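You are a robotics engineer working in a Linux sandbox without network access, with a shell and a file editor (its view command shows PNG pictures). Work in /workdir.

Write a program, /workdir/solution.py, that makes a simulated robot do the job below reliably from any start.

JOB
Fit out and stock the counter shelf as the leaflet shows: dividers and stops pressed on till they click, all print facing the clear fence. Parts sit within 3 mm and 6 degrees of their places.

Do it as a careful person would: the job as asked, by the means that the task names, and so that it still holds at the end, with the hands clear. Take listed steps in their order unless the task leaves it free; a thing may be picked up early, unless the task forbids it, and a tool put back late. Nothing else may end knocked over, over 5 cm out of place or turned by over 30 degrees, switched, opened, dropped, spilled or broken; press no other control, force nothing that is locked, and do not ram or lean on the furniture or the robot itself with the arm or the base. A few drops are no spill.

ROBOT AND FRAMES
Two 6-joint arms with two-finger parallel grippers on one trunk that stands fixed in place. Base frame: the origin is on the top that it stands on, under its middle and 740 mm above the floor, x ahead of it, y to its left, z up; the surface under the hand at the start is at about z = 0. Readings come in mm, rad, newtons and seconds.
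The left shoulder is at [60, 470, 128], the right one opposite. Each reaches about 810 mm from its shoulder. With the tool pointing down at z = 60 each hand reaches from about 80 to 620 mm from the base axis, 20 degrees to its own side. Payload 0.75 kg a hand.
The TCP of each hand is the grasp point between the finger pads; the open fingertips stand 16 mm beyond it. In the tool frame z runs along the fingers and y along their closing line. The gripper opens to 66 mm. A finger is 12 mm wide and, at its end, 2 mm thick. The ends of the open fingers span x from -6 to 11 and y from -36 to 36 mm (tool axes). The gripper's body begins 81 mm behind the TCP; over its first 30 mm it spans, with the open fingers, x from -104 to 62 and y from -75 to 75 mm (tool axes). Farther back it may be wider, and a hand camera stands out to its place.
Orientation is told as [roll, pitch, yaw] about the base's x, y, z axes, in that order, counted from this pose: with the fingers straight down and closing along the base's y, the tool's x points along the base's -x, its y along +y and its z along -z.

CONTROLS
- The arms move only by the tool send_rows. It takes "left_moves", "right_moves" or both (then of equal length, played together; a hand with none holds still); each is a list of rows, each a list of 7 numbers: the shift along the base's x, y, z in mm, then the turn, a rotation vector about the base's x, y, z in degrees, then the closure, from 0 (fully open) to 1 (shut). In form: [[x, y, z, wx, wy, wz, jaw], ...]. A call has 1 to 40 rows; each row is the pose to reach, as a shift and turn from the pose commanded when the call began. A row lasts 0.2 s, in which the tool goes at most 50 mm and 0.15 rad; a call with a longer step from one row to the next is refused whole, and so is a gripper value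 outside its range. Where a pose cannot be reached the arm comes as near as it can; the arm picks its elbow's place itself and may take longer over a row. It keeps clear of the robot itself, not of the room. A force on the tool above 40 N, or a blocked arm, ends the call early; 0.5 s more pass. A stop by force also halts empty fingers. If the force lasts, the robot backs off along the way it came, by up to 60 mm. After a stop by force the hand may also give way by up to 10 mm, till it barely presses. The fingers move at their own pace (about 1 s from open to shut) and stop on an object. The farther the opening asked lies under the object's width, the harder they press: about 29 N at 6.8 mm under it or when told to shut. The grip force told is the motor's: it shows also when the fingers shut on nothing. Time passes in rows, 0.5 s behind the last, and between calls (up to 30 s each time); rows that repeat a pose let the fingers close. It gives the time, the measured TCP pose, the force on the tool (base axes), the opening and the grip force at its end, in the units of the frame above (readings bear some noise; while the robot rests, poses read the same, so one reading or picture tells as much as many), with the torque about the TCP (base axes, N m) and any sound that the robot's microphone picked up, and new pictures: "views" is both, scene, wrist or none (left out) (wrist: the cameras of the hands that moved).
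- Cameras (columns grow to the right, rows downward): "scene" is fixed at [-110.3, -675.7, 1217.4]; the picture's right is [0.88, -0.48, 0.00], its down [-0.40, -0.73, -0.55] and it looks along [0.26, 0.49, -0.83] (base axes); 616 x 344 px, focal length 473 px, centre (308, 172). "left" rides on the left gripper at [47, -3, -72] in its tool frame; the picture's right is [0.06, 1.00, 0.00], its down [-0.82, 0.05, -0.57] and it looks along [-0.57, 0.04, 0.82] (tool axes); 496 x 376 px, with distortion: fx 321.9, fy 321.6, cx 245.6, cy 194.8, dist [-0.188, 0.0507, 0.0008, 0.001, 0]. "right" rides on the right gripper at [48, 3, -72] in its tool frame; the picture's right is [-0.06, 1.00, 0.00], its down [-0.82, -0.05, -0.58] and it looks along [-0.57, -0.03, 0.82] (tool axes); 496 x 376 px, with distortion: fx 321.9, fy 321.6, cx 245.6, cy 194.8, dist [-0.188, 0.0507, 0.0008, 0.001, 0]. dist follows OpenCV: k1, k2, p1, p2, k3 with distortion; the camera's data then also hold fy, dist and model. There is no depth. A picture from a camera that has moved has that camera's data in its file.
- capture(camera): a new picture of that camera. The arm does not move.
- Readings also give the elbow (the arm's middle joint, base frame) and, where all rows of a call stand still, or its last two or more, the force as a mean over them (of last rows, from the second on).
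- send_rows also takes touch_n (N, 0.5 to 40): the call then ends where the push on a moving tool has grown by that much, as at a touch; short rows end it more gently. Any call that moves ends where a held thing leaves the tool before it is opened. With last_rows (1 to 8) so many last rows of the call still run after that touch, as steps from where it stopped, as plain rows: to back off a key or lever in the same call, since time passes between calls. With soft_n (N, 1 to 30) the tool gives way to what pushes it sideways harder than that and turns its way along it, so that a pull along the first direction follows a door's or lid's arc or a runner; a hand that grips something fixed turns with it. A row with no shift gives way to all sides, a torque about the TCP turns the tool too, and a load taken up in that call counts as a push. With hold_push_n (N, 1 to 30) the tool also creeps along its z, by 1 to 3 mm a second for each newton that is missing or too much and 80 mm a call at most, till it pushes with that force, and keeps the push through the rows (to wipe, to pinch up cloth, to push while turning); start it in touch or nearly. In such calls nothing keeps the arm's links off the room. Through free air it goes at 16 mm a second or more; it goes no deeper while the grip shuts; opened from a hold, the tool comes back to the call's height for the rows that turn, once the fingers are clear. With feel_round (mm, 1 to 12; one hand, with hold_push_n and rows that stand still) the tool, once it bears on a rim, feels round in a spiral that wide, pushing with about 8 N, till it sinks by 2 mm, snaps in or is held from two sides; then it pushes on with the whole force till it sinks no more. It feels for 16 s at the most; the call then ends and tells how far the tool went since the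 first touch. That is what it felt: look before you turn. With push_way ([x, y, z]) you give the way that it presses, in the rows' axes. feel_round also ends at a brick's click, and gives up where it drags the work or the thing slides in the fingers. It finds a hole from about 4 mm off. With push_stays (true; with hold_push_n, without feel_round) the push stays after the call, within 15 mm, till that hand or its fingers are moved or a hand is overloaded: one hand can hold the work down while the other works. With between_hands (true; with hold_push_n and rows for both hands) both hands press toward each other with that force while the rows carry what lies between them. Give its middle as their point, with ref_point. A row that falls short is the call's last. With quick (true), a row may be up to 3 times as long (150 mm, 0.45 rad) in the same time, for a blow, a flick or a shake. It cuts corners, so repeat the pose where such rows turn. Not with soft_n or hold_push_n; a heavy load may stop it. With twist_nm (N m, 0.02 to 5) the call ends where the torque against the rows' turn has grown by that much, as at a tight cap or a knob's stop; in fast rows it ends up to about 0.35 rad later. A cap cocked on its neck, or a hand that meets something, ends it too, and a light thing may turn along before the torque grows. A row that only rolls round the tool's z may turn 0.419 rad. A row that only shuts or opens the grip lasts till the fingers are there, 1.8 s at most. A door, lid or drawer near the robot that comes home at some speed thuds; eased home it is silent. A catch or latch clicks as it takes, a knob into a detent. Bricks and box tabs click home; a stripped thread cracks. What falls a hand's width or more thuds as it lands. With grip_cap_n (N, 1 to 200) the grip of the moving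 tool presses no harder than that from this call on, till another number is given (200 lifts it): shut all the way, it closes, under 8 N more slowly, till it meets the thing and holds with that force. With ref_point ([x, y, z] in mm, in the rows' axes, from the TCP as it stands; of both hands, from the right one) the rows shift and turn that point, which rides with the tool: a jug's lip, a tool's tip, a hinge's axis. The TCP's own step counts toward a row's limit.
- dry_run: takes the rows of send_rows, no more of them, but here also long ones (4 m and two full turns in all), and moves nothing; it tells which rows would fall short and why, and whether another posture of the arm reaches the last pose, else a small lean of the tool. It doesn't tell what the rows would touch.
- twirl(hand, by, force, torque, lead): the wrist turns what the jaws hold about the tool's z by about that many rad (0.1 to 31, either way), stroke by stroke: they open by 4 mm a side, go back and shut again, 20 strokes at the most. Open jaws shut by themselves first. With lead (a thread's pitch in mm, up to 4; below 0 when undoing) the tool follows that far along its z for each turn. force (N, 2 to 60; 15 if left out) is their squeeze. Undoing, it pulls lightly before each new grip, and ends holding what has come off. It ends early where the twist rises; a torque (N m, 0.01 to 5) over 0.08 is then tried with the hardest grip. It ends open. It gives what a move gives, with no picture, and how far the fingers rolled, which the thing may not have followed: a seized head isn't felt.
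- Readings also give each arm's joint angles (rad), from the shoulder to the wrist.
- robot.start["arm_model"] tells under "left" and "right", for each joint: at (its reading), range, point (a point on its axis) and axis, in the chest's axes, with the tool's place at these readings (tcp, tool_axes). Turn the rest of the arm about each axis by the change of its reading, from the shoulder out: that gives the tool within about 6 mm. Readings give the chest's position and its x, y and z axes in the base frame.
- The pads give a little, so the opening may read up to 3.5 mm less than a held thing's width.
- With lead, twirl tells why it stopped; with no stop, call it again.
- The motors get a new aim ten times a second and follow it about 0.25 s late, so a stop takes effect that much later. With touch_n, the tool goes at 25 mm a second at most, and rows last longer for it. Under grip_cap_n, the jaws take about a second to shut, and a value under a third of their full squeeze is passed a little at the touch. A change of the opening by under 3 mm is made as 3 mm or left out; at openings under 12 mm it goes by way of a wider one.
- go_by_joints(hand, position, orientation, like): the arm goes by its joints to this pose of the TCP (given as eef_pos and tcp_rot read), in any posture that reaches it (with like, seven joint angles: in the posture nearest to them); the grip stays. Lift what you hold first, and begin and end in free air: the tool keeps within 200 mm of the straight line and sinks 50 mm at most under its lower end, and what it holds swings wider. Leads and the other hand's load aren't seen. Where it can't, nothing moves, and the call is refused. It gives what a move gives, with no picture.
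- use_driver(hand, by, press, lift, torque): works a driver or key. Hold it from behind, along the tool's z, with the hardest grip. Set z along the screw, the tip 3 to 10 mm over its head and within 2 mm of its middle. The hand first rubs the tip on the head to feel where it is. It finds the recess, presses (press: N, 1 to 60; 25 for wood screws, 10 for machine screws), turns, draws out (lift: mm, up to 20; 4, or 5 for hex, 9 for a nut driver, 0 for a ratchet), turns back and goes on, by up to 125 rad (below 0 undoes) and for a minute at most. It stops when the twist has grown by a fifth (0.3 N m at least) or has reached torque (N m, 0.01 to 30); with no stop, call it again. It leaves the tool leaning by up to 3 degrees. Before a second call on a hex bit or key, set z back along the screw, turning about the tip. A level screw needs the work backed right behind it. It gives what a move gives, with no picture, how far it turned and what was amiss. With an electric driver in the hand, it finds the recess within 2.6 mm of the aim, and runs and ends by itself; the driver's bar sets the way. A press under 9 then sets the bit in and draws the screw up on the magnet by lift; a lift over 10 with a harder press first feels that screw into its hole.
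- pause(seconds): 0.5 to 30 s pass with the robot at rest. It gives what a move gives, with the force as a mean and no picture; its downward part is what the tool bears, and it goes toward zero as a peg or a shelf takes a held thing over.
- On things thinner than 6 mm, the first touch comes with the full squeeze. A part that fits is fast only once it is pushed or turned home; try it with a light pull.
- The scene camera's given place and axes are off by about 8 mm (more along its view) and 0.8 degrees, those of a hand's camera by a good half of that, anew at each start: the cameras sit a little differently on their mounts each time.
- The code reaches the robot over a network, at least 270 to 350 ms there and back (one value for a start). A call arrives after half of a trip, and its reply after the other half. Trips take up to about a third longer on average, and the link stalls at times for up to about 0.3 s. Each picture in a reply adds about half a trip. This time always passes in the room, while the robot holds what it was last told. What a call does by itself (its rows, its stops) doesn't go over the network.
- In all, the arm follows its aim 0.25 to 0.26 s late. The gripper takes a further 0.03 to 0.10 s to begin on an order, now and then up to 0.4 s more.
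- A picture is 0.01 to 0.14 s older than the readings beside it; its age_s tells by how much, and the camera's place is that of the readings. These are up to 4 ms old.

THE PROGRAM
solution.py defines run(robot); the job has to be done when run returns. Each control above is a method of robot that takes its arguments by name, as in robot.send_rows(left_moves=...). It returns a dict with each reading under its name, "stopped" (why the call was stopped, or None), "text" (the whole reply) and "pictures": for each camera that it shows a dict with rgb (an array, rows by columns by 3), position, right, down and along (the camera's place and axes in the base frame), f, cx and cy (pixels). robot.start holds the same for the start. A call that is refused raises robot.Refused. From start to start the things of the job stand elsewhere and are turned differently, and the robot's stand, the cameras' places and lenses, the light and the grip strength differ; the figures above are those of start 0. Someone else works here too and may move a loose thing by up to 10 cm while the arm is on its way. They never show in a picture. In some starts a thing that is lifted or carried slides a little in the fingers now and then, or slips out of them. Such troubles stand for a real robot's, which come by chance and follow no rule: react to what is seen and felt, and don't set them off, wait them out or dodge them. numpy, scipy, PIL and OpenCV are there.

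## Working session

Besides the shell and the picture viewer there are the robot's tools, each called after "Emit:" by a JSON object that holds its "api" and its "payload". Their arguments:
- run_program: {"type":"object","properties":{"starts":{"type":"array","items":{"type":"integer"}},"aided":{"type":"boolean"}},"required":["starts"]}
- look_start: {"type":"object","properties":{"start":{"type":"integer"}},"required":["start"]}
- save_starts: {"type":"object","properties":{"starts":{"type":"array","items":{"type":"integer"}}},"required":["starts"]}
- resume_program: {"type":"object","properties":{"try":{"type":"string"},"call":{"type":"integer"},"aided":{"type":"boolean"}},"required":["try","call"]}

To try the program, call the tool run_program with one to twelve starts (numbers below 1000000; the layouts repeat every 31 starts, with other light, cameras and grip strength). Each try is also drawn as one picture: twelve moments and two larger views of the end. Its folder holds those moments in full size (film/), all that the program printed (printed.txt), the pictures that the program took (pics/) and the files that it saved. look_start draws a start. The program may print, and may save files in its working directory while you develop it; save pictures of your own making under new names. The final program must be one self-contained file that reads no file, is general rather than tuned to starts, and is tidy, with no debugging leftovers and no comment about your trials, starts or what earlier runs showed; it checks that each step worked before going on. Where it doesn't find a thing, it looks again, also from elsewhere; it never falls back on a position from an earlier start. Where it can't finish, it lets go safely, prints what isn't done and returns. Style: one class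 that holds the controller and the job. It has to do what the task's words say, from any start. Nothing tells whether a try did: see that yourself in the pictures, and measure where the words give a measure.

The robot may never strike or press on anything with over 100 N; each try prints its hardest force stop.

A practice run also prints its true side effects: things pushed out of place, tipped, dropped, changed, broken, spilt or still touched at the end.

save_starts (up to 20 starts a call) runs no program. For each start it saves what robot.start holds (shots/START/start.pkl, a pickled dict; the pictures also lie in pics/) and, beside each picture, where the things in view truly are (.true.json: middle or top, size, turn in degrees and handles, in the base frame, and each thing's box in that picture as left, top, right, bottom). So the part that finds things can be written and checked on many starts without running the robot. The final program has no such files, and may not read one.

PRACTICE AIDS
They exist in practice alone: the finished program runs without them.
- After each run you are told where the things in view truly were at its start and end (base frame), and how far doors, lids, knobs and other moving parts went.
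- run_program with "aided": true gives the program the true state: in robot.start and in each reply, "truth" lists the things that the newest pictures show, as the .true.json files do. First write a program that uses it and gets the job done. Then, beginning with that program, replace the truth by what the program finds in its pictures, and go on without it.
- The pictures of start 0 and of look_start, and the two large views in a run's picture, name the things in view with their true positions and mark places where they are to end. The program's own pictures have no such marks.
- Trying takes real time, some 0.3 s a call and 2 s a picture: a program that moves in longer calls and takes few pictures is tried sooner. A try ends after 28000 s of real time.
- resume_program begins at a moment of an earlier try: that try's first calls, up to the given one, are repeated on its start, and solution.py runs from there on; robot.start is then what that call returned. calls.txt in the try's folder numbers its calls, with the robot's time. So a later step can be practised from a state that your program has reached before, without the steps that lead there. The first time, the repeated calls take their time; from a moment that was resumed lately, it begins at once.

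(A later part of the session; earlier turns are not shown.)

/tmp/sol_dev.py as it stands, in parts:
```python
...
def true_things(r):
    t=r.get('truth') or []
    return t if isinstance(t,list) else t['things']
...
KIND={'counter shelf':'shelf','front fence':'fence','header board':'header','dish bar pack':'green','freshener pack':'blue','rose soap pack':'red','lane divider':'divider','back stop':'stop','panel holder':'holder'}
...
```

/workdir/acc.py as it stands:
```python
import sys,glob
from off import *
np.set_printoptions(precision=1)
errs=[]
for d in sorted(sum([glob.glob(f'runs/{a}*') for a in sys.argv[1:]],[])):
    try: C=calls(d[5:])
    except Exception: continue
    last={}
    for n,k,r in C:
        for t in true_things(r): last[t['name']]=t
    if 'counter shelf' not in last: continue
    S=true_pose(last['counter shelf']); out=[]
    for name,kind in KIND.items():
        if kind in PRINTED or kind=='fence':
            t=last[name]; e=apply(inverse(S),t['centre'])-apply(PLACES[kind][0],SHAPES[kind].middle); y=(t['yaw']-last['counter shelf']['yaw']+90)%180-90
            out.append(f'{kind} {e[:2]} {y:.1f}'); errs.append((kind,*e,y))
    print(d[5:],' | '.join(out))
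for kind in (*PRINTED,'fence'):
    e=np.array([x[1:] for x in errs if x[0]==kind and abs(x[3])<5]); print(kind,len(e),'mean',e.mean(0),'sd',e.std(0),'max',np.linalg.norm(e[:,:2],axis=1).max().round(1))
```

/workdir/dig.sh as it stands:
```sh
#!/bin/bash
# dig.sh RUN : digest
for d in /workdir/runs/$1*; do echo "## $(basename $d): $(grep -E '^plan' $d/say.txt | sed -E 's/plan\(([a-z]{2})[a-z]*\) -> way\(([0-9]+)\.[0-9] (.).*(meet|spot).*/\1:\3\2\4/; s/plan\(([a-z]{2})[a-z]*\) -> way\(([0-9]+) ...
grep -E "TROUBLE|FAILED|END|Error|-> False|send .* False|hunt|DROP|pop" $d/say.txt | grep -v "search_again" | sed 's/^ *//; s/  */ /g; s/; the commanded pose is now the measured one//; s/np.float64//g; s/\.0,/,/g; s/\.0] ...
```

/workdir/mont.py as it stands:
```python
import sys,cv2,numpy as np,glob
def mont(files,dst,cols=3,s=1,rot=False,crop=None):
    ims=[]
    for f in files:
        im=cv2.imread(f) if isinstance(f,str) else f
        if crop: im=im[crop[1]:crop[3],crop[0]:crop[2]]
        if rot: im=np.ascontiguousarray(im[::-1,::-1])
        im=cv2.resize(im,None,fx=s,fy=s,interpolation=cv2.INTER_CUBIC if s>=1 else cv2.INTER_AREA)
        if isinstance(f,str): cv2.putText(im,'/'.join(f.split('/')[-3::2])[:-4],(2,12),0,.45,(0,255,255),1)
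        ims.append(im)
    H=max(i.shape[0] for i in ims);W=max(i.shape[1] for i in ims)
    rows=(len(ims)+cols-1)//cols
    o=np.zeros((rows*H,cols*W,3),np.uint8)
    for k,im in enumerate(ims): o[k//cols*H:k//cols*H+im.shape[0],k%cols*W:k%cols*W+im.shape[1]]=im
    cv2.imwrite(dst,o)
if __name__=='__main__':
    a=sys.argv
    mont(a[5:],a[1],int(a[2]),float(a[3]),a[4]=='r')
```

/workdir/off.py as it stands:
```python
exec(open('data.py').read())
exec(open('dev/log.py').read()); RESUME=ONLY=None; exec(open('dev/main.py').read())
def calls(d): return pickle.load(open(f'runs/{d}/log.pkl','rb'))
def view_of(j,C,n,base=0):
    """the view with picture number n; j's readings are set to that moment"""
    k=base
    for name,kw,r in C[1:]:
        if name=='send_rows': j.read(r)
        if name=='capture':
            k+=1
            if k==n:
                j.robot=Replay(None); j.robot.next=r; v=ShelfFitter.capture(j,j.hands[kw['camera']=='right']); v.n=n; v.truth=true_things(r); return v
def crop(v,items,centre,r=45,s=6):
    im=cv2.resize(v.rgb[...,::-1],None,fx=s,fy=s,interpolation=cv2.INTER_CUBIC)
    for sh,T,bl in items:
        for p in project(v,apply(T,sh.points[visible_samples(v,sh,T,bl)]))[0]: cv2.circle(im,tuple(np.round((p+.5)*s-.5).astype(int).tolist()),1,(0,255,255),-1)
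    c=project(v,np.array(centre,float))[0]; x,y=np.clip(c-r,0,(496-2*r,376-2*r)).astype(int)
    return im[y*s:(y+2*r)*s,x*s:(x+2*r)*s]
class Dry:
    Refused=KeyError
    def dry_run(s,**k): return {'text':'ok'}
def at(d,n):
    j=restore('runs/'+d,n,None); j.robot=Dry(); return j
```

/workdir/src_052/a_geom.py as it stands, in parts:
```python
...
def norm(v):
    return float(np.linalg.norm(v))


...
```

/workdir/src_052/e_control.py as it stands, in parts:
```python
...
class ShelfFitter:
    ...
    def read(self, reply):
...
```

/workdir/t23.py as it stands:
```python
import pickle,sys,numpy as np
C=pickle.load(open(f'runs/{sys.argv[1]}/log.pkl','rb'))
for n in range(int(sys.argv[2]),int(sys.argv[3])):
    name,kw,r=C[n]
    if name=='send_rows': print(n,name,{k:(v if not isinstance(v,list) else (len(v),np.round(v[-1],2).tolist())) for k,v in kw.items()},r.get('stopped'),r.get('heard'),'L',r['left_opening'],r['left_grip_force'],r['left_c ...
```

```bash
cd /workdir; ./dig.sh 053 14 170; python3 acc.py 053; grep -n "blue" runs/053_start130/say.txt | cut -c1-260
```

```text
## 053_start122: st:l8H st:l9H st:l8H di:l20H di:l0 di:l0 di:l0 fe:r10 bl:r0 re:r3 gr:r22S gr:l0 he:r12 
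END {} 818 158 1325.2 463 MB
## 053_start125: st:l8H st:l9H st:l14H di:l0 di:l20H di:l0 di:l0 fe:r10 fe:r8H bl:r0 re:r9S bl:r0 re:r9S re:l0 gr:r6 he:r0 
enter(right [ 0 -64 18] 0) -> False
enter(right [ 0 -64 18] 1) -> False
push_home(right [ 0 -64 18] ) -> False
send right False stopped in row 5 (right hand): the force on the tool passed its limit at 41 N (the readings are from after the stop) None [-0.6 -0.5 6.4] #610
enter(right [ 0 -66 18] 1) -> False
enter(right [ 0 -62 18] -1) -> False
send right False stopped in row 5 (right hand): the force on the tool passed its limit at 41 N (the readings are from after the stop) None [ 0.4 -0.6 6.9] #639
enter(right [ 0 -64 18] 0) -> False
TROUBLE the fence does not go home
send right False stopped in row 5 (right hand): the held thing left the tool None [1.3 1.8 1.1] #719
TROUBLE the right hand has not got through
register(view131 shelf) -> False 0.00/0
hunt hunt131.pkl blue [ 312.1 -230.6 0. ] 36s [([314, -235, 48], 0, (0.49), 558), ([314, -235, 48], 0, (0.48), 558), ([353, -197, 47], 62, (0.21), 501)] TRUE [([315, -237
send right False stopped in row 6 (right hand): the held thing left the tool None [-0.5 0.9 -1.3] #768
## 053_start128: st:l8H st:l8H st:r8S st:l0 st:l9H di:l20H di:l0 di:l0 di:l0 fe:r10 gr:r0 re:r0 bl:r0 he:r0 he:l0 
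TROUBLE the right hand has not got through
push_home(right [ 0 67 18] ) -> False
enter(right [ 0 67 18] 1) -> False
push_home(right [ 0 67 18] ) -> False
sits_right(header [ 0 67 18] ) -> False [ 3.4 4.6 -0.7] true [-1. 68. 86.] yaw 0 tilt 2
TROUBLE the header does not sit right
END {} 794 182 1523.5 464 MB
## 053_start129: st:l8H st:l8H st:l10H di:r0 di:r0 di:l8S di:r0 di:l3 fe:r10 gr:r0 bl:r0 re:r0 he:r0 
enter(right [ 0 -64 18] 0) -> False
enter(right [ 0 67 18] 0) -> False
enter(right [ 0 67 18] 1) -> False
END {} 783 163 1376.5 462 MB
## 053_start130: st:l8H st:l8H st:l8H di:l20H di:l0 di:l0 di:l0 fe:r10 fe:r10H gr:r0 bl:r0 re:r0 he:r0 
send right False stopped in row 14 (right hand): the held thing left the tool None [0.2 0.2 1.7] #468
TROUBLE the right hand has not got through
refit holder v99r 0.07/534 [ 4.2 -4.3 6. ] [0.4 0.3 5.2] FAILED
register(view100 shelf) -> False 0.04/820
register(view101 shelf) -> False 0.00/0
register(view102 shelf) -> False 0.02/8
hunt hunt100.pkl holder [ 486.6 -205.5 0. ] 20s [([386, -43, 12], 0, (0.19), 692), ([405, -66, 13], 0, (0.11), 768), ([769, -147, 12], 1, (0.11), 432)] TRUE [([360, -127,
hunt hunt103.pkl fence [228.2 -14.6 0. ] 38s [([271, -29, 77], 89, (0.58), 586), ([271, -29, 77], 90, (0.58), 586), ([271, -29, 77], 90, (0.58), 586)] TRUE [([267, -31, 7
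refit blue v131l 0.30/128 [ 0.2 -5.3 -0.3] [-0.4 -0.3 80.9] alt[0.29, 0.3]FAILED
TROUBLE the blue is not where it was
register(view132 shelf) -> False 0.00/0
register(view133 shelf) -> False 0.21/740
hunt hunt132.pkl holder [ 466.3 -183.4 0. ] 15s [([366, -122, 15], 0, (0.51), 944), ([359, -167, 13], 1, (0.38), 1038), ([368, -124, 13], 0, (0.27), 1153)] TRUE [([360, -
hunt hunt136.pkl blue [ 359.9 -227.2 0. ] 37s [([292, -205, 48], 0, (0.8), 387), ([292, -205, 48], 0, (0.8), 387), ([292, -205, 48], 0, (0.8), 388)] TRUE [([284, -207, 45
## 053_start131: st:l8H st:l8H st:r8H di:l8S di:r0 di:l8S di:r0 di:l3 di:l0 fe:r10 gr:r0 bl:r0 re:r0 he:r0 
END {} 727 158 1267.2 465 MB
## 053_start132: st:l8H st:r8H st:l9H di:l20H di:l2 di:l20H di:l0 fe:r10 bl:r0 re:r0 re:r0 gr:r30S gr:l0 he:r0 
register(view124 red) -> False 0.75/39
sits_right(red [ 89 -32 18] ) -> False [ 1. -2.2 0.5] true [ 89. -34. 56.] yaw 0 tilt 0
TROUBLE the red does not sit right
END {} 945 168 1570.7 464 MB
## 053_start133: st:l8H st:l8H st:r8H di:l20H di:l20H di:l0 di:l0 fe:r10 gr:r0 re:r0 bl:r54S bl:r8H bl:l5 he:r0 
send right False stopped in row 11 (right hand): the held thing left the tool thud [ 0.5 -0.4 -1.6] #860
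TROUBLE the right hand has not got through
register(view134 shelf) -> False 0.00/0
hunt hunt134.pkl blue [ 258.6 -363.6 0. ] 35s [([238, -338, 27], 90, (0.72), 509), ([239, -338, 27], 90, (0.66), 509), ([330, -328, 32], 91, (0.24), 470)] TRUE [([240, -3
refit blue v141r 0.38/57 [-0. 2.6 -1.8] [ 1.4 0.4 -0.1] FAILED
send left False None None [ 0.3 2.5 -0.9] OOR #913
TROUBLE the left hand has not got through
END {} 996 169 1511.4 464 MB
## 053_start134: st:l8H st:l8H st:l8H st:l8H di:r0 di:r2 di:l8S di:l8S di:r0 di:l0 di:l0 fe:r10 gr:r0 re:r0 bl:r0 he:r1 
send left False stopped in row 7 (left hand): the held thing left the tool None [ 0.1 -0.9 -1.7] #114
TROUBLE the stop was not lifted
register(view50 shelf) -> False 0.00/0
register(view52 shelf) -> False 0.00/0
hunt hunt50.pkl stop [480.1 273. 0. ] 19s [([483, 284, 7], 101, (0.59), 448), ([477, 282, 6], 102, (0.32), 460), ([401, 356, 78], 23, (0.22), 462)] TRUE [([497, 196, 6], 
TROUBLE the divider is out of reach
send left False stopped in row 5 (left hand): the held thing left the tool None [-1.7 2.9 -0.7] #348
TROUBLE the left hand has not got through
register(view89 shelf) -> False 0.00/0
register(view90 shelf) -> False 0.00/0
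hunt hunt88.pkl divider [272.3 269.9 0. ] 24s [([277, 263, 30], 0, (0.53), 695), ([277, 263, 30], 0, (0.53), 695), ([277, 263, 30], 0, (0.53), 695)] TRUE [([218, 130, 28]
END {} 778 170 1429.2 464 MB
## 053_start135: st:l8H st:l8H st:l8H di:l0 di:l20H di:l0 di:l2 fe:r10 fe:r10 bl:l0 re:r3 gr:r5 he:r0 
refit divider v82r 0.34/51 [-0.1 0.1 -0.8] [ 0. -0. -1.] FAILED
send right False stopped in row 6 (right hand): the held thing left the tool None [-0.2 0.4 -1.9] #437
TROUBLE the fence was not lifted
hunt hunt98.pkl fence [ 411.4 -197.3 0. ] 36s [([536, -392, 2], 90, (0.12), 317), ([532, -326, 31], 97, (0.09), 385), ([395, -182, 69], 24, (0.07), 679)] TRUE [([407, -19
END {} 718 160 1323.0 463 MB
## 053_start136: st:l4S st:l11H st:l9H st:l21S st:l9H di:l0 di:l8S di:r0 di:l0 di:l0 fe:r10 gr:r0 re:r0 bl:l6 he:r50H he:l13H 
register(view154 shelf) -> False 0.00/0
END {} 814 173 1507.0 465 MB
## 053_start137: st:l8H st:l8H st:l8H di:l5 di:l5 di:l0 di:l0 fe:r10 gr:r0 bl:r0 re:r0 he:r15H 
END {} 771 158 1314.0 464 MB
053_start122 fence [-0.6  0.8] 0.0 | header [-0.1 -0.6] 0.0 | green [0.3 0.1] 0.0 | blue [-0.2 -0.1] 0.0 | red [-1.3  0. ] -1.0
053_start125 fence [0.4 0. ] 0.0 | header [-0.5 -0.7] 0.0 | green [ 0.3 -1.6] -1.0 | blue [-0.3 -0. ] -1.0 | red [1.1 1.2] 0.0
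053_start128 fence [-0.   0.1] 0.0 | header [-1.  -0.8] 0.0 | green [ 1.6 -0.5] 0.0 | blue [ 1.  -0.5] 0.0 | red [0.3 0.5] 0.0
053_start129 fence [-0.6  0.3] 0.0 | header [-0.4 -1. ] 0.0 | green [ 0.1 -0.7] 0.0 | blue [-0.1  1.8] 1.0 | red [-1.2 -0.2] 0.0
053_start130 fence [-0.9 -0.8] 0.0 | header [ 0.7 -0.9] 0.0 | green [ 0.7 -0.1] 0.0 | blue [ 1.2 -0.1] 0.0 | red [-0.7  0.9] 0.0
053_start131 fence [0.  0.1] 0.0 | header [-1.  -0.8] 0.0 | green [0.6 0.5] 0.0 | blue [-1.   0.5] 0.0 | red [-0.7 -0.5] -1.0
053_start132 fence [0.  0.1] 0.0 | header [ 0.  -0.8] 0.0 | green [-0.4 -1.5] 0.0 | blue [0.  0.5] 0.0 | red [-1.7  0.5] 0.0
053_start133 fence [0.  0.1] 0.0 | header [ 0.  -0.8] 0.0 | green [-0.4  0.5] 0.0 | blue [-1.  -0.5] 0.0 | red [0.3 0.5] 0.0
053_start134 fence [-0.8  0.2] 0.0 | header [-0.5 -0.4] 0.0 | green [ 0.7 -0. ] 0.0 | blue [-1.2  1.3] 0.0 | red [-0.2  0.6] 0.0
053_start135 fence [-0.4  0. ] 0.0 | header [ 0.5 -0.7] 0.0 | green [0.8 0.5] 0.0 | blue [ 0.3 -0.1] 0.0 | red [-0.3 -0.2] 0.0
053_start136 fence [1.  0.2] 0.0 | header [ 0.4 -0. ] 1.0 | green [ 1.4 -0.8] 0.0 | blue [ 1.  -0.6] 0.0 | red [ 0.2 -0.8] 0.0
053_start137 fence [1.  0.4] 0.0 | header [-0.8 -0.9] 0.0 | green [-0.   0.2] 1.0 | blue [-0.  -1.3] 1.0 | red [ 0.2 -0.4] 0.0
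green 12 mean [ 0.5 -0.3  0.1  0. ] sd [0.6 0.7 0.  0.4] max 1.7
blue 12 mean [-0.   0.1  0.1  0.1] sd [0.8 0.8 0.  0.5] max 1.9
red 12 mean [-0.3  0.2  0.6 -0.2] sd [0.8 0.6 0.  0.4] max 1.8
header 12 mean [-0.2 -0.7  0.5  0.1] sd [0.5 0.2 0.  0.3] max 1.3
fence 12 mean [-0.1  0.1 -0.   0. ] sd [0.6 0.4 0.  0. ] max 1.2
11:  refit blue v48r 0.88/186 [ 2.2 -0.9  1. ] [ 0.8 -0.4 -0.5]  alt[0.88, 0.58]
294:== blue #603
295:  read_print(blue) #603 t1118 r822
296:    refit blue v131l 0.30/128 [ 0.2 -5.3 -0.3] [-0.4 -0.3 80.9]  alt[0.29, 0.3]FAILED
297:    TROUBLE the blue is not where it was
306:  search_again(blue) #616 t1163 r859
310:    hunt hunt136.pkl blue [ 359.9 -227.2    0. ] 37s [([292.0, -205.0, 48.0], 0, np.float64(0.8), 387), ([292.0, -205.0, 48.0], 0, np.float64(0.8), 387), ([292.0, -205.0, 48.0], 0, np.float64(0.8), 388)] TRUE [([284.0, -207.0, 45.0], 0)]
311:    refit blue v139r 0.88/186 [-1.6  0.7 -0.3] [ 0.3 -0.1 -0.1]  alt[0.88, 0.44]
313:== blue #641
314:  read_print(blue) #641 t1202 r924
315:    refit blue v140r 0.92/141 [-0.3  0.  -0.6] [-0.1 -0.7 -0.3]  alt[0.92, 0.55]
316:    refit blue v141r 0.90/151 [2.3 0.7 0.5] [0.4 0.7 0.4]  alt[0.9, 0.59]
317:    refit blue v142l 0.91/126 [-2.5  0.1 -2.3] [-0.6 -0.  -0.2]  alt[0.91, 0.53]
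318:    refit blue v143r 0.78/120 [-0.1 -0.7  0.4] [0.5 0.2 0.3]  alt[0.78, 0.55]
319:    TROUBLE the print on the blue cannot be made out
321:== blue #669
322:  read_print(blue) #669 t1243 r949
323:    refit blue v144r 0.92/141 [0.3 0.1 1.2] [-0.3 -0.8 -0.5]  alt[0.92, 0.57]
324:    refit blue v145r 0.89/146 [2.3 0.5 0.8] [0.4 0.6 0. ]  alt[0.89, 0.75]
325:    refit blue v146l 0.93/124 [-2.  -0.2 -2.2] [-0.6  0.1 -0.3]  alt[0.93, 0.56]
326:    refit blue v147r 0.79/119 [-0.3 -0.4  0.5] [0.7 0.1 1.1]  alt[0.79, 0.57]
327:plan(blue) -> way(0.0 rightg(x0 c0.0) > rightg(x0 c0.0))
328:pick_up(right blue g(x0 c0.0)) #694 t1290 r974
329:  refit blue v148r 0.80/109 [1.6 0.3 1.1] [-0.  -0.4 -0.6] 
330:  refit blue v149r 0.87/131 [ 0.1 -0.2 -0.2] [-0.2 -0.1 -0.2] 
333:  refit blue v150r 0.79/121 [-0.1 -0.8  0.3] [-0.3 -0.   0.1] 
338:  refit blue v152r 0.64/186 [ 0.1 -0.1  0.3] [ 0.9 -0.2 -0.3] 
348:    refit blue v154r 0.67/161 [-0.   0.  -0.1] [-0.1  0.1 -0.2] 
354:    refit blue v155l 0.70/218 [-0.5 -1.8  0.2] [-0.7 -0.4 -0.1] 
355:  sits_right(blue [ 10 -32  18] ) -> True [2.1 0.4 0.2] true [ 11.2 -32.6  63. ] yaw -180 tilt 0
394:    refit blue v169r 0.85/120 [ 1.3 -0.8  0.5] [ 0.  -0.2  0. ] 
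395:  sits_right(blue [ 10 -32  18] ) -> False [2.6 2.  0.7] true [ 11.2 -32.6  63. ] yaw -180 tilt 0
398:    refit blue v169r 0.86/270 [ 0.2 -0.2 -0.2] [0.5 0.  0.1] 
399:  sits_right(blue [ 10 -32  18] ) -> True [ 1.9  0.6 -0. ] true [ 11.2 -32.6  63. ] yaw -180 tilt 0
511:    refit blue v200l 0.90/154 [-0.2  0.3  0.3] [ 0.1 -0.2  0.4] 
512:  sits_right(blue [ 10 -32  18] ) -> True [1.6 0.5 0.2] true [ 11.2 -32.6  63. ] yaw -180 tilt 0
```

```bash
cd /workdir && cat acc.py; python3 mont.py v/a.jpg 4 .8 0 runs/053_start130/v{131,139,140,141,142,143,150,200}.jpg; sed -n 255,293p runs/053_start130/say.txt | cut -c1-200 | grep -v "glide\|settle\|press"
```

```text
import sys,glob
from off import *
np.set_printoptions(precision=1)
errs=[]
for d in sorted(sum([glob.glob(f'runs/{a}*') for a in sys.argv[1:]],[])):
    try: C=calls(d[5:])
    except Exception: continue
    last={}
    for n,k,r in C:
        for t in true_things(r): last[t['name']]=t
    if 'counter shelf' not in last: continue
    S=true_pose(last['counter shelf']); out=[]
    for name,kind in KIND.items():
        if kind in PRINTED or kind=='fence':
            t=last[name]; e=apply(inverse(S),t['centre'])-apply(PLACES[kind][0],SHAPES[kind].middle); y=(t['yaw']-last['counter shelf']['yaw']+90)%180-90
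            out.append(f'{kind} {e[:2]} {y:.1f}'); errs.append((kind,*e,y))
    print(d[5:],' | '.join(out))
for kind in (*PRINTED,'fence'):
    e=np.array([x[1:] for x in errs if x[0]==kind and abs(x[3])<5]); print(kind,len(e),'mean',e.mean(0),'sd',e.std(0),'max',np.linalg.norm(e[:,:2],axis=1).max().round(1))
    refit fence v118l 0.66/171 [ 0.1  0.7 -0.1] [-0.6 -0.1  0.2] 
    measure view117 [ -1.  -64.8  34.5] [ 0.2 -0.4  0.2] true [  0.1 -64.8  35. ] yaw 0 tilt 1
  push_home(left [  0 -64  18] ) -> True
    register(view119 shelf) -> True 0.70/551
    register(view120 shelf) -> True 0.77/1271
    refit fence v119l 0.68/224 [ 0.1  1.2 -0.4] [-0.3 -0.1  0.2] 
  sits_right(fence [  0 -64  18] ) -> True [-1.1 -0.1 -0.4] true [ -0.9 -64.9  35. ] yaw 0 tilt 0
== green #564
  read_print(green) #564 t1031 r756
    refit green v121r 0.84/204 [-0.9  2.9 -1.3] [-0.5  0.2  0.2] 
plan(green) -> way(0.9 rightg(x0 c0.4) > rightg(x0 c0.4))
pick_up(right green g(x0 c0.4)) #567 t1049 r764
  refit green v122r 0.94/70 [-0.1 -0.9  0.1] [-0.2 -0.2 -0.1] 
  refit green v123r 0.95/70 [ 0.1 -0.3  0.1] [ 0.1  0.1 -0.1] 
insert(right [-79 -32  18]) #577 t1072 r772
  refit green v124r 0.91/64 [-0.1 -0.5  0.1] [-0.8 -0.4  0. ] 
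  measure None [-79.5 -29.9 108.9] [-1.5 -3.5 -0.2] true [-79.5 -28.8 109. ] yaw 0 tilt 4
  register(view125 green) -> True 0.91/113
  refit shelf v125l 0.73/1227 [-1.1 -0.4 -0.3] [-0.1  0.2  0.1] 
  register(view125 shelf) -> True 0.73/1227
  refit green v126r 0.92/177 [ 0.  0. -0.] [-0. -0.  0.] 
  measure view125 [-76.  -30.9  73.3] [ 0.1  0.2 -0.1] true [-76.  -31.3  73. ] yaw 0 tilt 0
  enter(right [-79 -32  18] 0) -> True
    register(view127 green) -> True 0.88/78
    refit shelf v127l 0.72/1223 [0.2 0.1 0.1] [ 0.   0.1 -0.1] 
    register(view127 shelf) -> True 0.72/1223
    refit green v128r 0.87/140 [-0.  0. -0.] [ 0.   0.  -0.1] 
    measure view127 [-78.  -32.9  51.7] [ 0.3  0.3 -0. ] true [-77.9 -32.6  52. ] yaw 0 tilt 0
  push_home(right [-79 -32  18] ) -> True
    register(view129 shelf) -> True 0.73/1231
    register(view130 shelf) -> True 0.81/176
    refit green v129l 0.77/188 [-0.7 -0.7  0.1] [-0.1  0.1  0.4] 
  sits_right(green [-79 -32  18] ) -> True [ 1.3 -0.8  0.1] true [-77.9 -32.6  52. ] yaw 0 tilt 0
```

View /workdir/v/a.jpg

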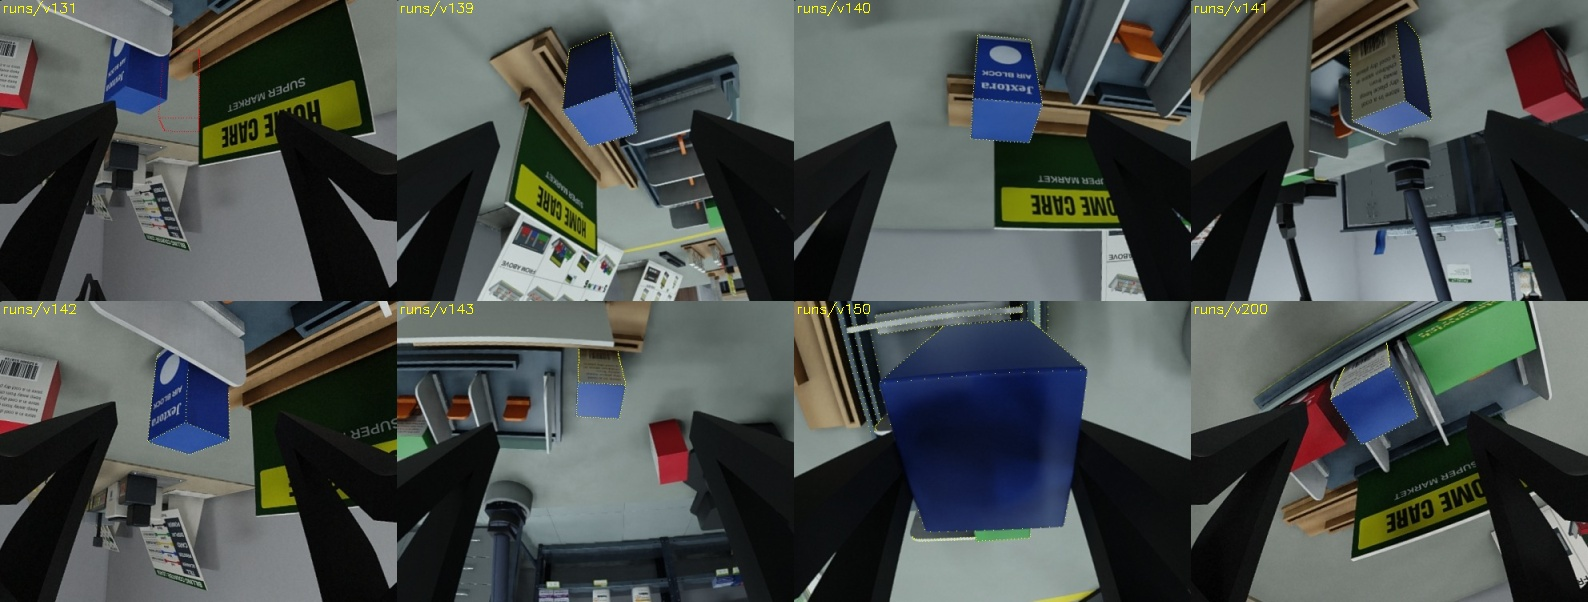

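```bash
cd /workdir && cat > t37.py <<'E'
exec(open('off.py').read())
d=sys.argv[1]; C=calls(d); last={}
for n,(name,kw,r) in enumerate(C):
    for t in true_things(r):
        if t['name'] in [k for k,v in KIND.items() if v in sys.argv[2:]]:
            p=last.get(t['name'])
            if p is None or norm(np.array(p['centre'])-t['centre'])>4: print(n,t['name'],t['centre'],t['yaw'],t['tilt']); last[t['name']]=t
E
python3 t37.py 053_start130 holder blue fence header | head -30; grep -n "== fence" -A22 runs/053_start130/say.txt | head -60 | cut -c1-220; python3 t23.py 053_start130 455 470 | cut -c1-330
```

```text
0 front fence [455.0, -212.0, 25.0] -95.0 0
0 header board [503.0, -216.0, 76.0] -95.0 0
0 freshener pack [352.0, -230.0, 45.0] -136.0 0
0 panel holder [479.0, -214.0, 13.0] -95.0 0
457 header board [506.0, -213.0, 76.0] -95.0 2
458 front fence [454.0, -208.0, 25.0] -95.0 1
458 header board [498.0, -212.0, 76.0] -95.0 4
467 front fence [450.0, -209.0, 48.0] -95.0 10
467 panel holder [473.0, -213.0, 13.0] -95.0 0
468 front fence [267.0, -31.0, 75.0] -136.0 90
468 header board [384.0, -130.0, 76.0] -99.0 0
468 freshener pack [284.0, -207.0, 45.0] -99.0 0
468 panel holder [360.0, -127.0, 13.0] -99.0 0
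498 front fence [266.0, -32.0, 112.0] -136.0 90
499 front fence [266.0, 6.0, 203.0] -165.0 53
506 front fence [264.0, 5.0, 199.0] -165.0 53
516 front fence [196.0, 1.0, 105.0] -99.0 5
521 front fence [195.0, 6.0, 54.0] -99.0 1
525 front fence [197.0, 5.0, 48.0] -99.0 1
534 front fence [196.0, 2.0, 44.0] -99.0 1
535 front fence [196.0, 4.0, 40.0] -99.0 1
536 front fence [196.0, 4.0, 35.0] -99.0 1
704 freshener pack [284.0, -209.0, 84.0] -99.0 0
705 freshener pack [227.0, -14.0, 129.0] 81.0 4
707 freshener pack [228.0, -11.0, 124.0] 81.0 0
709 freshener pack [224.0, -14.0, 85.0] 81.0 1
713 freshener pack [225.0, -12.0, 76.0] 82.0 1
722 freshener pack [226.0, -9.0, 71.0] 81.0 0
723 freshener pack [225.0, -13.0, 64.0] 81.0 1
827 header board [383.0, -132.0, 112.0] -99.0 1
198:== fence #455
199-plan(fence) -> way(10.7 rightg(x85 c5.3) > rightg(x85 c5.3))
200-pick_up(right fence g(x85 c5.3)) #455 t823 r552
201-  refit holder v97r 0.77/197 [0.8 1.6 2.5] [ 0.  -0.5 -0.1] 
202-  refit fence v97r 0.72/57 [-1.2  0.2 -0.7] [0.7 3.6 0. ] 
203-  refit holder v98r 0.73/160 [ 0.6  1.6 -1.1] [-0.5  0.5  0.1] 
204-  refit fence v98r 0.57/49 [ 0.4 -0.8 -0.3] [ 0.1  0.  -0.2] 
205-insert(right [  0 -64  18]) #467 t851 r560
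206-  send right False stopped in row 14 (right hand): the held thing left the tool; the commanded pose is now the measured one None [0.2 0.2 1.7]  #468
207-  TROUBLE the right hand has not got through
208-recover() #468 t854 r562
209-  refit holder v99r 0.07/534 [ 4.2 -4.3  6. ] [0.4 0.3 5.2] FAILED
210-  search_again(holder) #471 t861 r566
211-    register(view100 shelf) -> False 0.04/820
212-    register(view101 shelf) -> False 0.00/0
213-    register(view102 shelf) -> False 0.02/8
214-    hunt hunt100.pkl holder [ 486.6 -205.5    0. ] 20s [([386.0, -43.0, 12.0], 0, np.float64(0.19), 692), ([405.0, -66.0, 13.0], 0, np.float64(0.11), 768), ([769.0, -147.0, 12.0], 1, np.float64(0.11), 432)] TRUE [([3
215-  search_again() -> False
216-  search_again(fence) #477 t877 r595
217-    register(view103 shelf) -> True 0.50/1399
218-    register(view104 shelf) -> True 0.59/1340
219-    register(view105 shelf) -> True 0.60/1895
220-    hunt hunt103.pkl fence [228.2 -14.6   0. ] 38s [([271.0, -29.0, 77.0], 89, np.float64(0.58), 586), ([271.0, -29.0, 77.0], 90, np.float64(0.58), 586), ([271.0, -29.0, 77.0], 90, np.float64(0.58), 586)] TRUE [([267
--
223:== fence #488
224-plan(fence) -> way(10.0 rightg(x80 c2.0) > leftg(x0 c0.0) meet)
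225-pick_up(right fence g(x80 c2.0)) #488 t927 r671
226-  refit fence v107r 0.92/69 [ 0.8 -3.7  0.1] [-0.8 -0.6  0.4] 
227-  refit fence v108r 0.94/70 [-0.  -0.3  0. ] [ 0.1 -0.2 -0.1] 
228-hand_over(right ?) #498 t947 r677
229-  refit fence v109r 0.81/59 [-0.   0.7 -0.7] [-0.2  0.6  0.6] 
230-  register(view110 shelf) -> True 0.79/753
231-  refit fence v110l 0.84/152 [ 3.3 -0.7  2.7] [ 0.6  0.  -0.1] 
232-  panel [-12.4   6.1 200.3] tilt 52.5 true [-12.6   3.1 201. ] yaw -66 tilt 53
233-  refit fence v111l 0.85/132 [-0.2 -1.4  0.7] [ 0.4  0.7 -0.5] 
234-  refit fence v112l 0.80/84 [ 0.9 -2.  -1.7] [-1.6  0.3 -1.7] 
235-insert(left [  0 -64  18]) #515 t984 r697
236-  refit shelf v113l 0.72/628 [ 0.6 -0.4 -0.6] [-0.1  0.3 -0.3] 
237-  refit fence v113l 0.67/80 [ 0.1 -0.1  0.3] [ 0.2 -0.2 -0.1] 
238-  measure None [  1.1 -64.3 100.8] [1.4 2.4 0.1] true [  2.1 -64.5 105. ] yaw 0 tilt 5
239-  register(view114 shelf) -> True 0.72/1017
240-  refit fence v114r 0.71/227 [-0.5 -1.6  5.4] [ 2.8  0.9 -0.3] 
241-  panel [  2.3 -65.1 106.7] tilt 5.0 true [  1.3 -65.6 106. ] yaw 0 tilt 5
242-  glide 1 [-2.5 -1.9 19.3] yaw -0.29 F [ 1.8 -5.1 -0.6]
243-  refit shelf v116l 0.70/335 [ 0.4 -0.2 -0.5] [-0.  -0.1  0.1] 
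244-  register(view115 shelf) -> True 0.75/1403
245-  refit fence v116l 0.65/267 [ 0.   0.  -1.5] [-0.8 -0.7  0.5] 
455 send_rows {'left_moves': (5, [0.83, -2.61, 52.04, -1.39, -0.54, -0.16, 0.8])} None None L 13.9 0.1 [-0.3, -0.6, -1.4] R 66.0 0.1 [0.3, 1.8, 0.2] [186.9, -141.7, 195.8]
456 send_rows {'left_moves': (17, [59.15, 500.87, 221.47, 0.4, -1.29, 8.68, 0.8])} None None L 13.9 0.1 [2.3, 0.7, 2.5] R 66.0 0.0 [-0.5, 0.6, -0.1] [186.7, -141.8, 195.9]
457 send_rows {'right_moves': (26, [257.97, -160.45, -118.13, 15.1, 62.06, -143.75, 0.0])} None None L 13.9 0.0 [1.5, 0.1, 1.9] R 66.0 0.1 [-0.6, -3.5, 3.3] [450.8, -308.2, 83.0]
458 send_rows {'right_moves': (2, [0.0, 0.0, 0.0, 0.0, 0.0, 0.0, 0.77])} None None L 13.9 0.0 [1.9, -0.4, 1.3] R 15.7 0.8 [1.6, -3.3, 2.5] [450.3, -307.7, 81.7]
460 send_rows {'right_moves': (3, [1.36, 2.07, -4.53, 2.19, 1.84, 0.81, 0.77])} None None L 13.9 0.0 [2.0, 0.0, 1.1] R 15.5 0.0 [-3.7, -0.3, -0.2] [440.7, -296.3, 72.3]
461 send_rows {'right_moves': (2, [7.77, -7.03, 1.94, -0.37, -0.94, -1.41, 0.77])} None None L 13.9 0.0 [1.9, -0.8, 0.6] R 15.5 0.1 [-3.1, -0.2, -0.6] [447.1, -302.9, 73.4]
463 send_rows {'right_moves': (5, [-3.85, 1.01, -30.1, 0.03, 1.03, 0.27, 0.77])} None None L 13.9 0.0 [1.3, 0.3, 0.7] R 15.5 0.1 [1.9, 1.3, 1.1] [448.3, -302.5, 49.7]
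464 send_rows {'right_moves': (2, [-2.37, 1.44, -3.21, -0.39, 0.49, -0.14, 0.77])} None None L 13.9 0.0 [1.5, 0.8, 1.2] R 15.5 0.0 [0.8, -0.5, 1.6] [447.4, -303.1, 46.4]
465 send_rows {'right_moves': (2, [0.0, 0.0, 0.0, 0.0, 0.0, 0.0, 1.0]), 'grip_cap_n': 200} None None L 13.9 0.0 [1.2, 0.5, 0.6] R 3.0 28.9 [-0.3, -1.3, 1.8] [446.7, -303.3, 45.9]
466 send_rows {'right_moves': (2, [0.0, 0.0, 0.0, 0.0, 0.0, 0.0, 1.0])} None None L 13.9 0.0 [1.3, 0.0, 0.8] R 2.9 28.7 [0.7, 0.1, 2.9] [446.7, -303.3, 45.8]
467 send_rows {'right_moves': (6, [3.98, 0.62, 50.87, 0.27, -1.55, 0.04, 1.0])} None None L 13.9 0.0 [1.6, -0.8, 1.2] R 2.9 28.8 [0.0, 1.0, -4.1] [444.4, -301.8, 82.4]
468 send_rows {'right_moves': (14, [-261.87, 201.43, 24.99, -4.03, -4.87, -3.95, 1.0])} stopped in row 14 (right hand): the held thing left the tool; the commanded pose is now the measured one None L 13.9 0.1 [1.9, -0.6, 0.0] R 0.0 20.1 [0.2, 0.2, 1.7] [190.4, -99.1, 122.7]
469 send_rows {'right_moves': (16, [208.94, -119.93, 80.53, -31.56, -22.34, 94.97, 1.0])} None None L 13.9 0.0 [1.6, 0.6, 1.8] R 0.0 19.7 [-3.0, -2.3, -1.6] [396.9, -217.1, 201.0]
```

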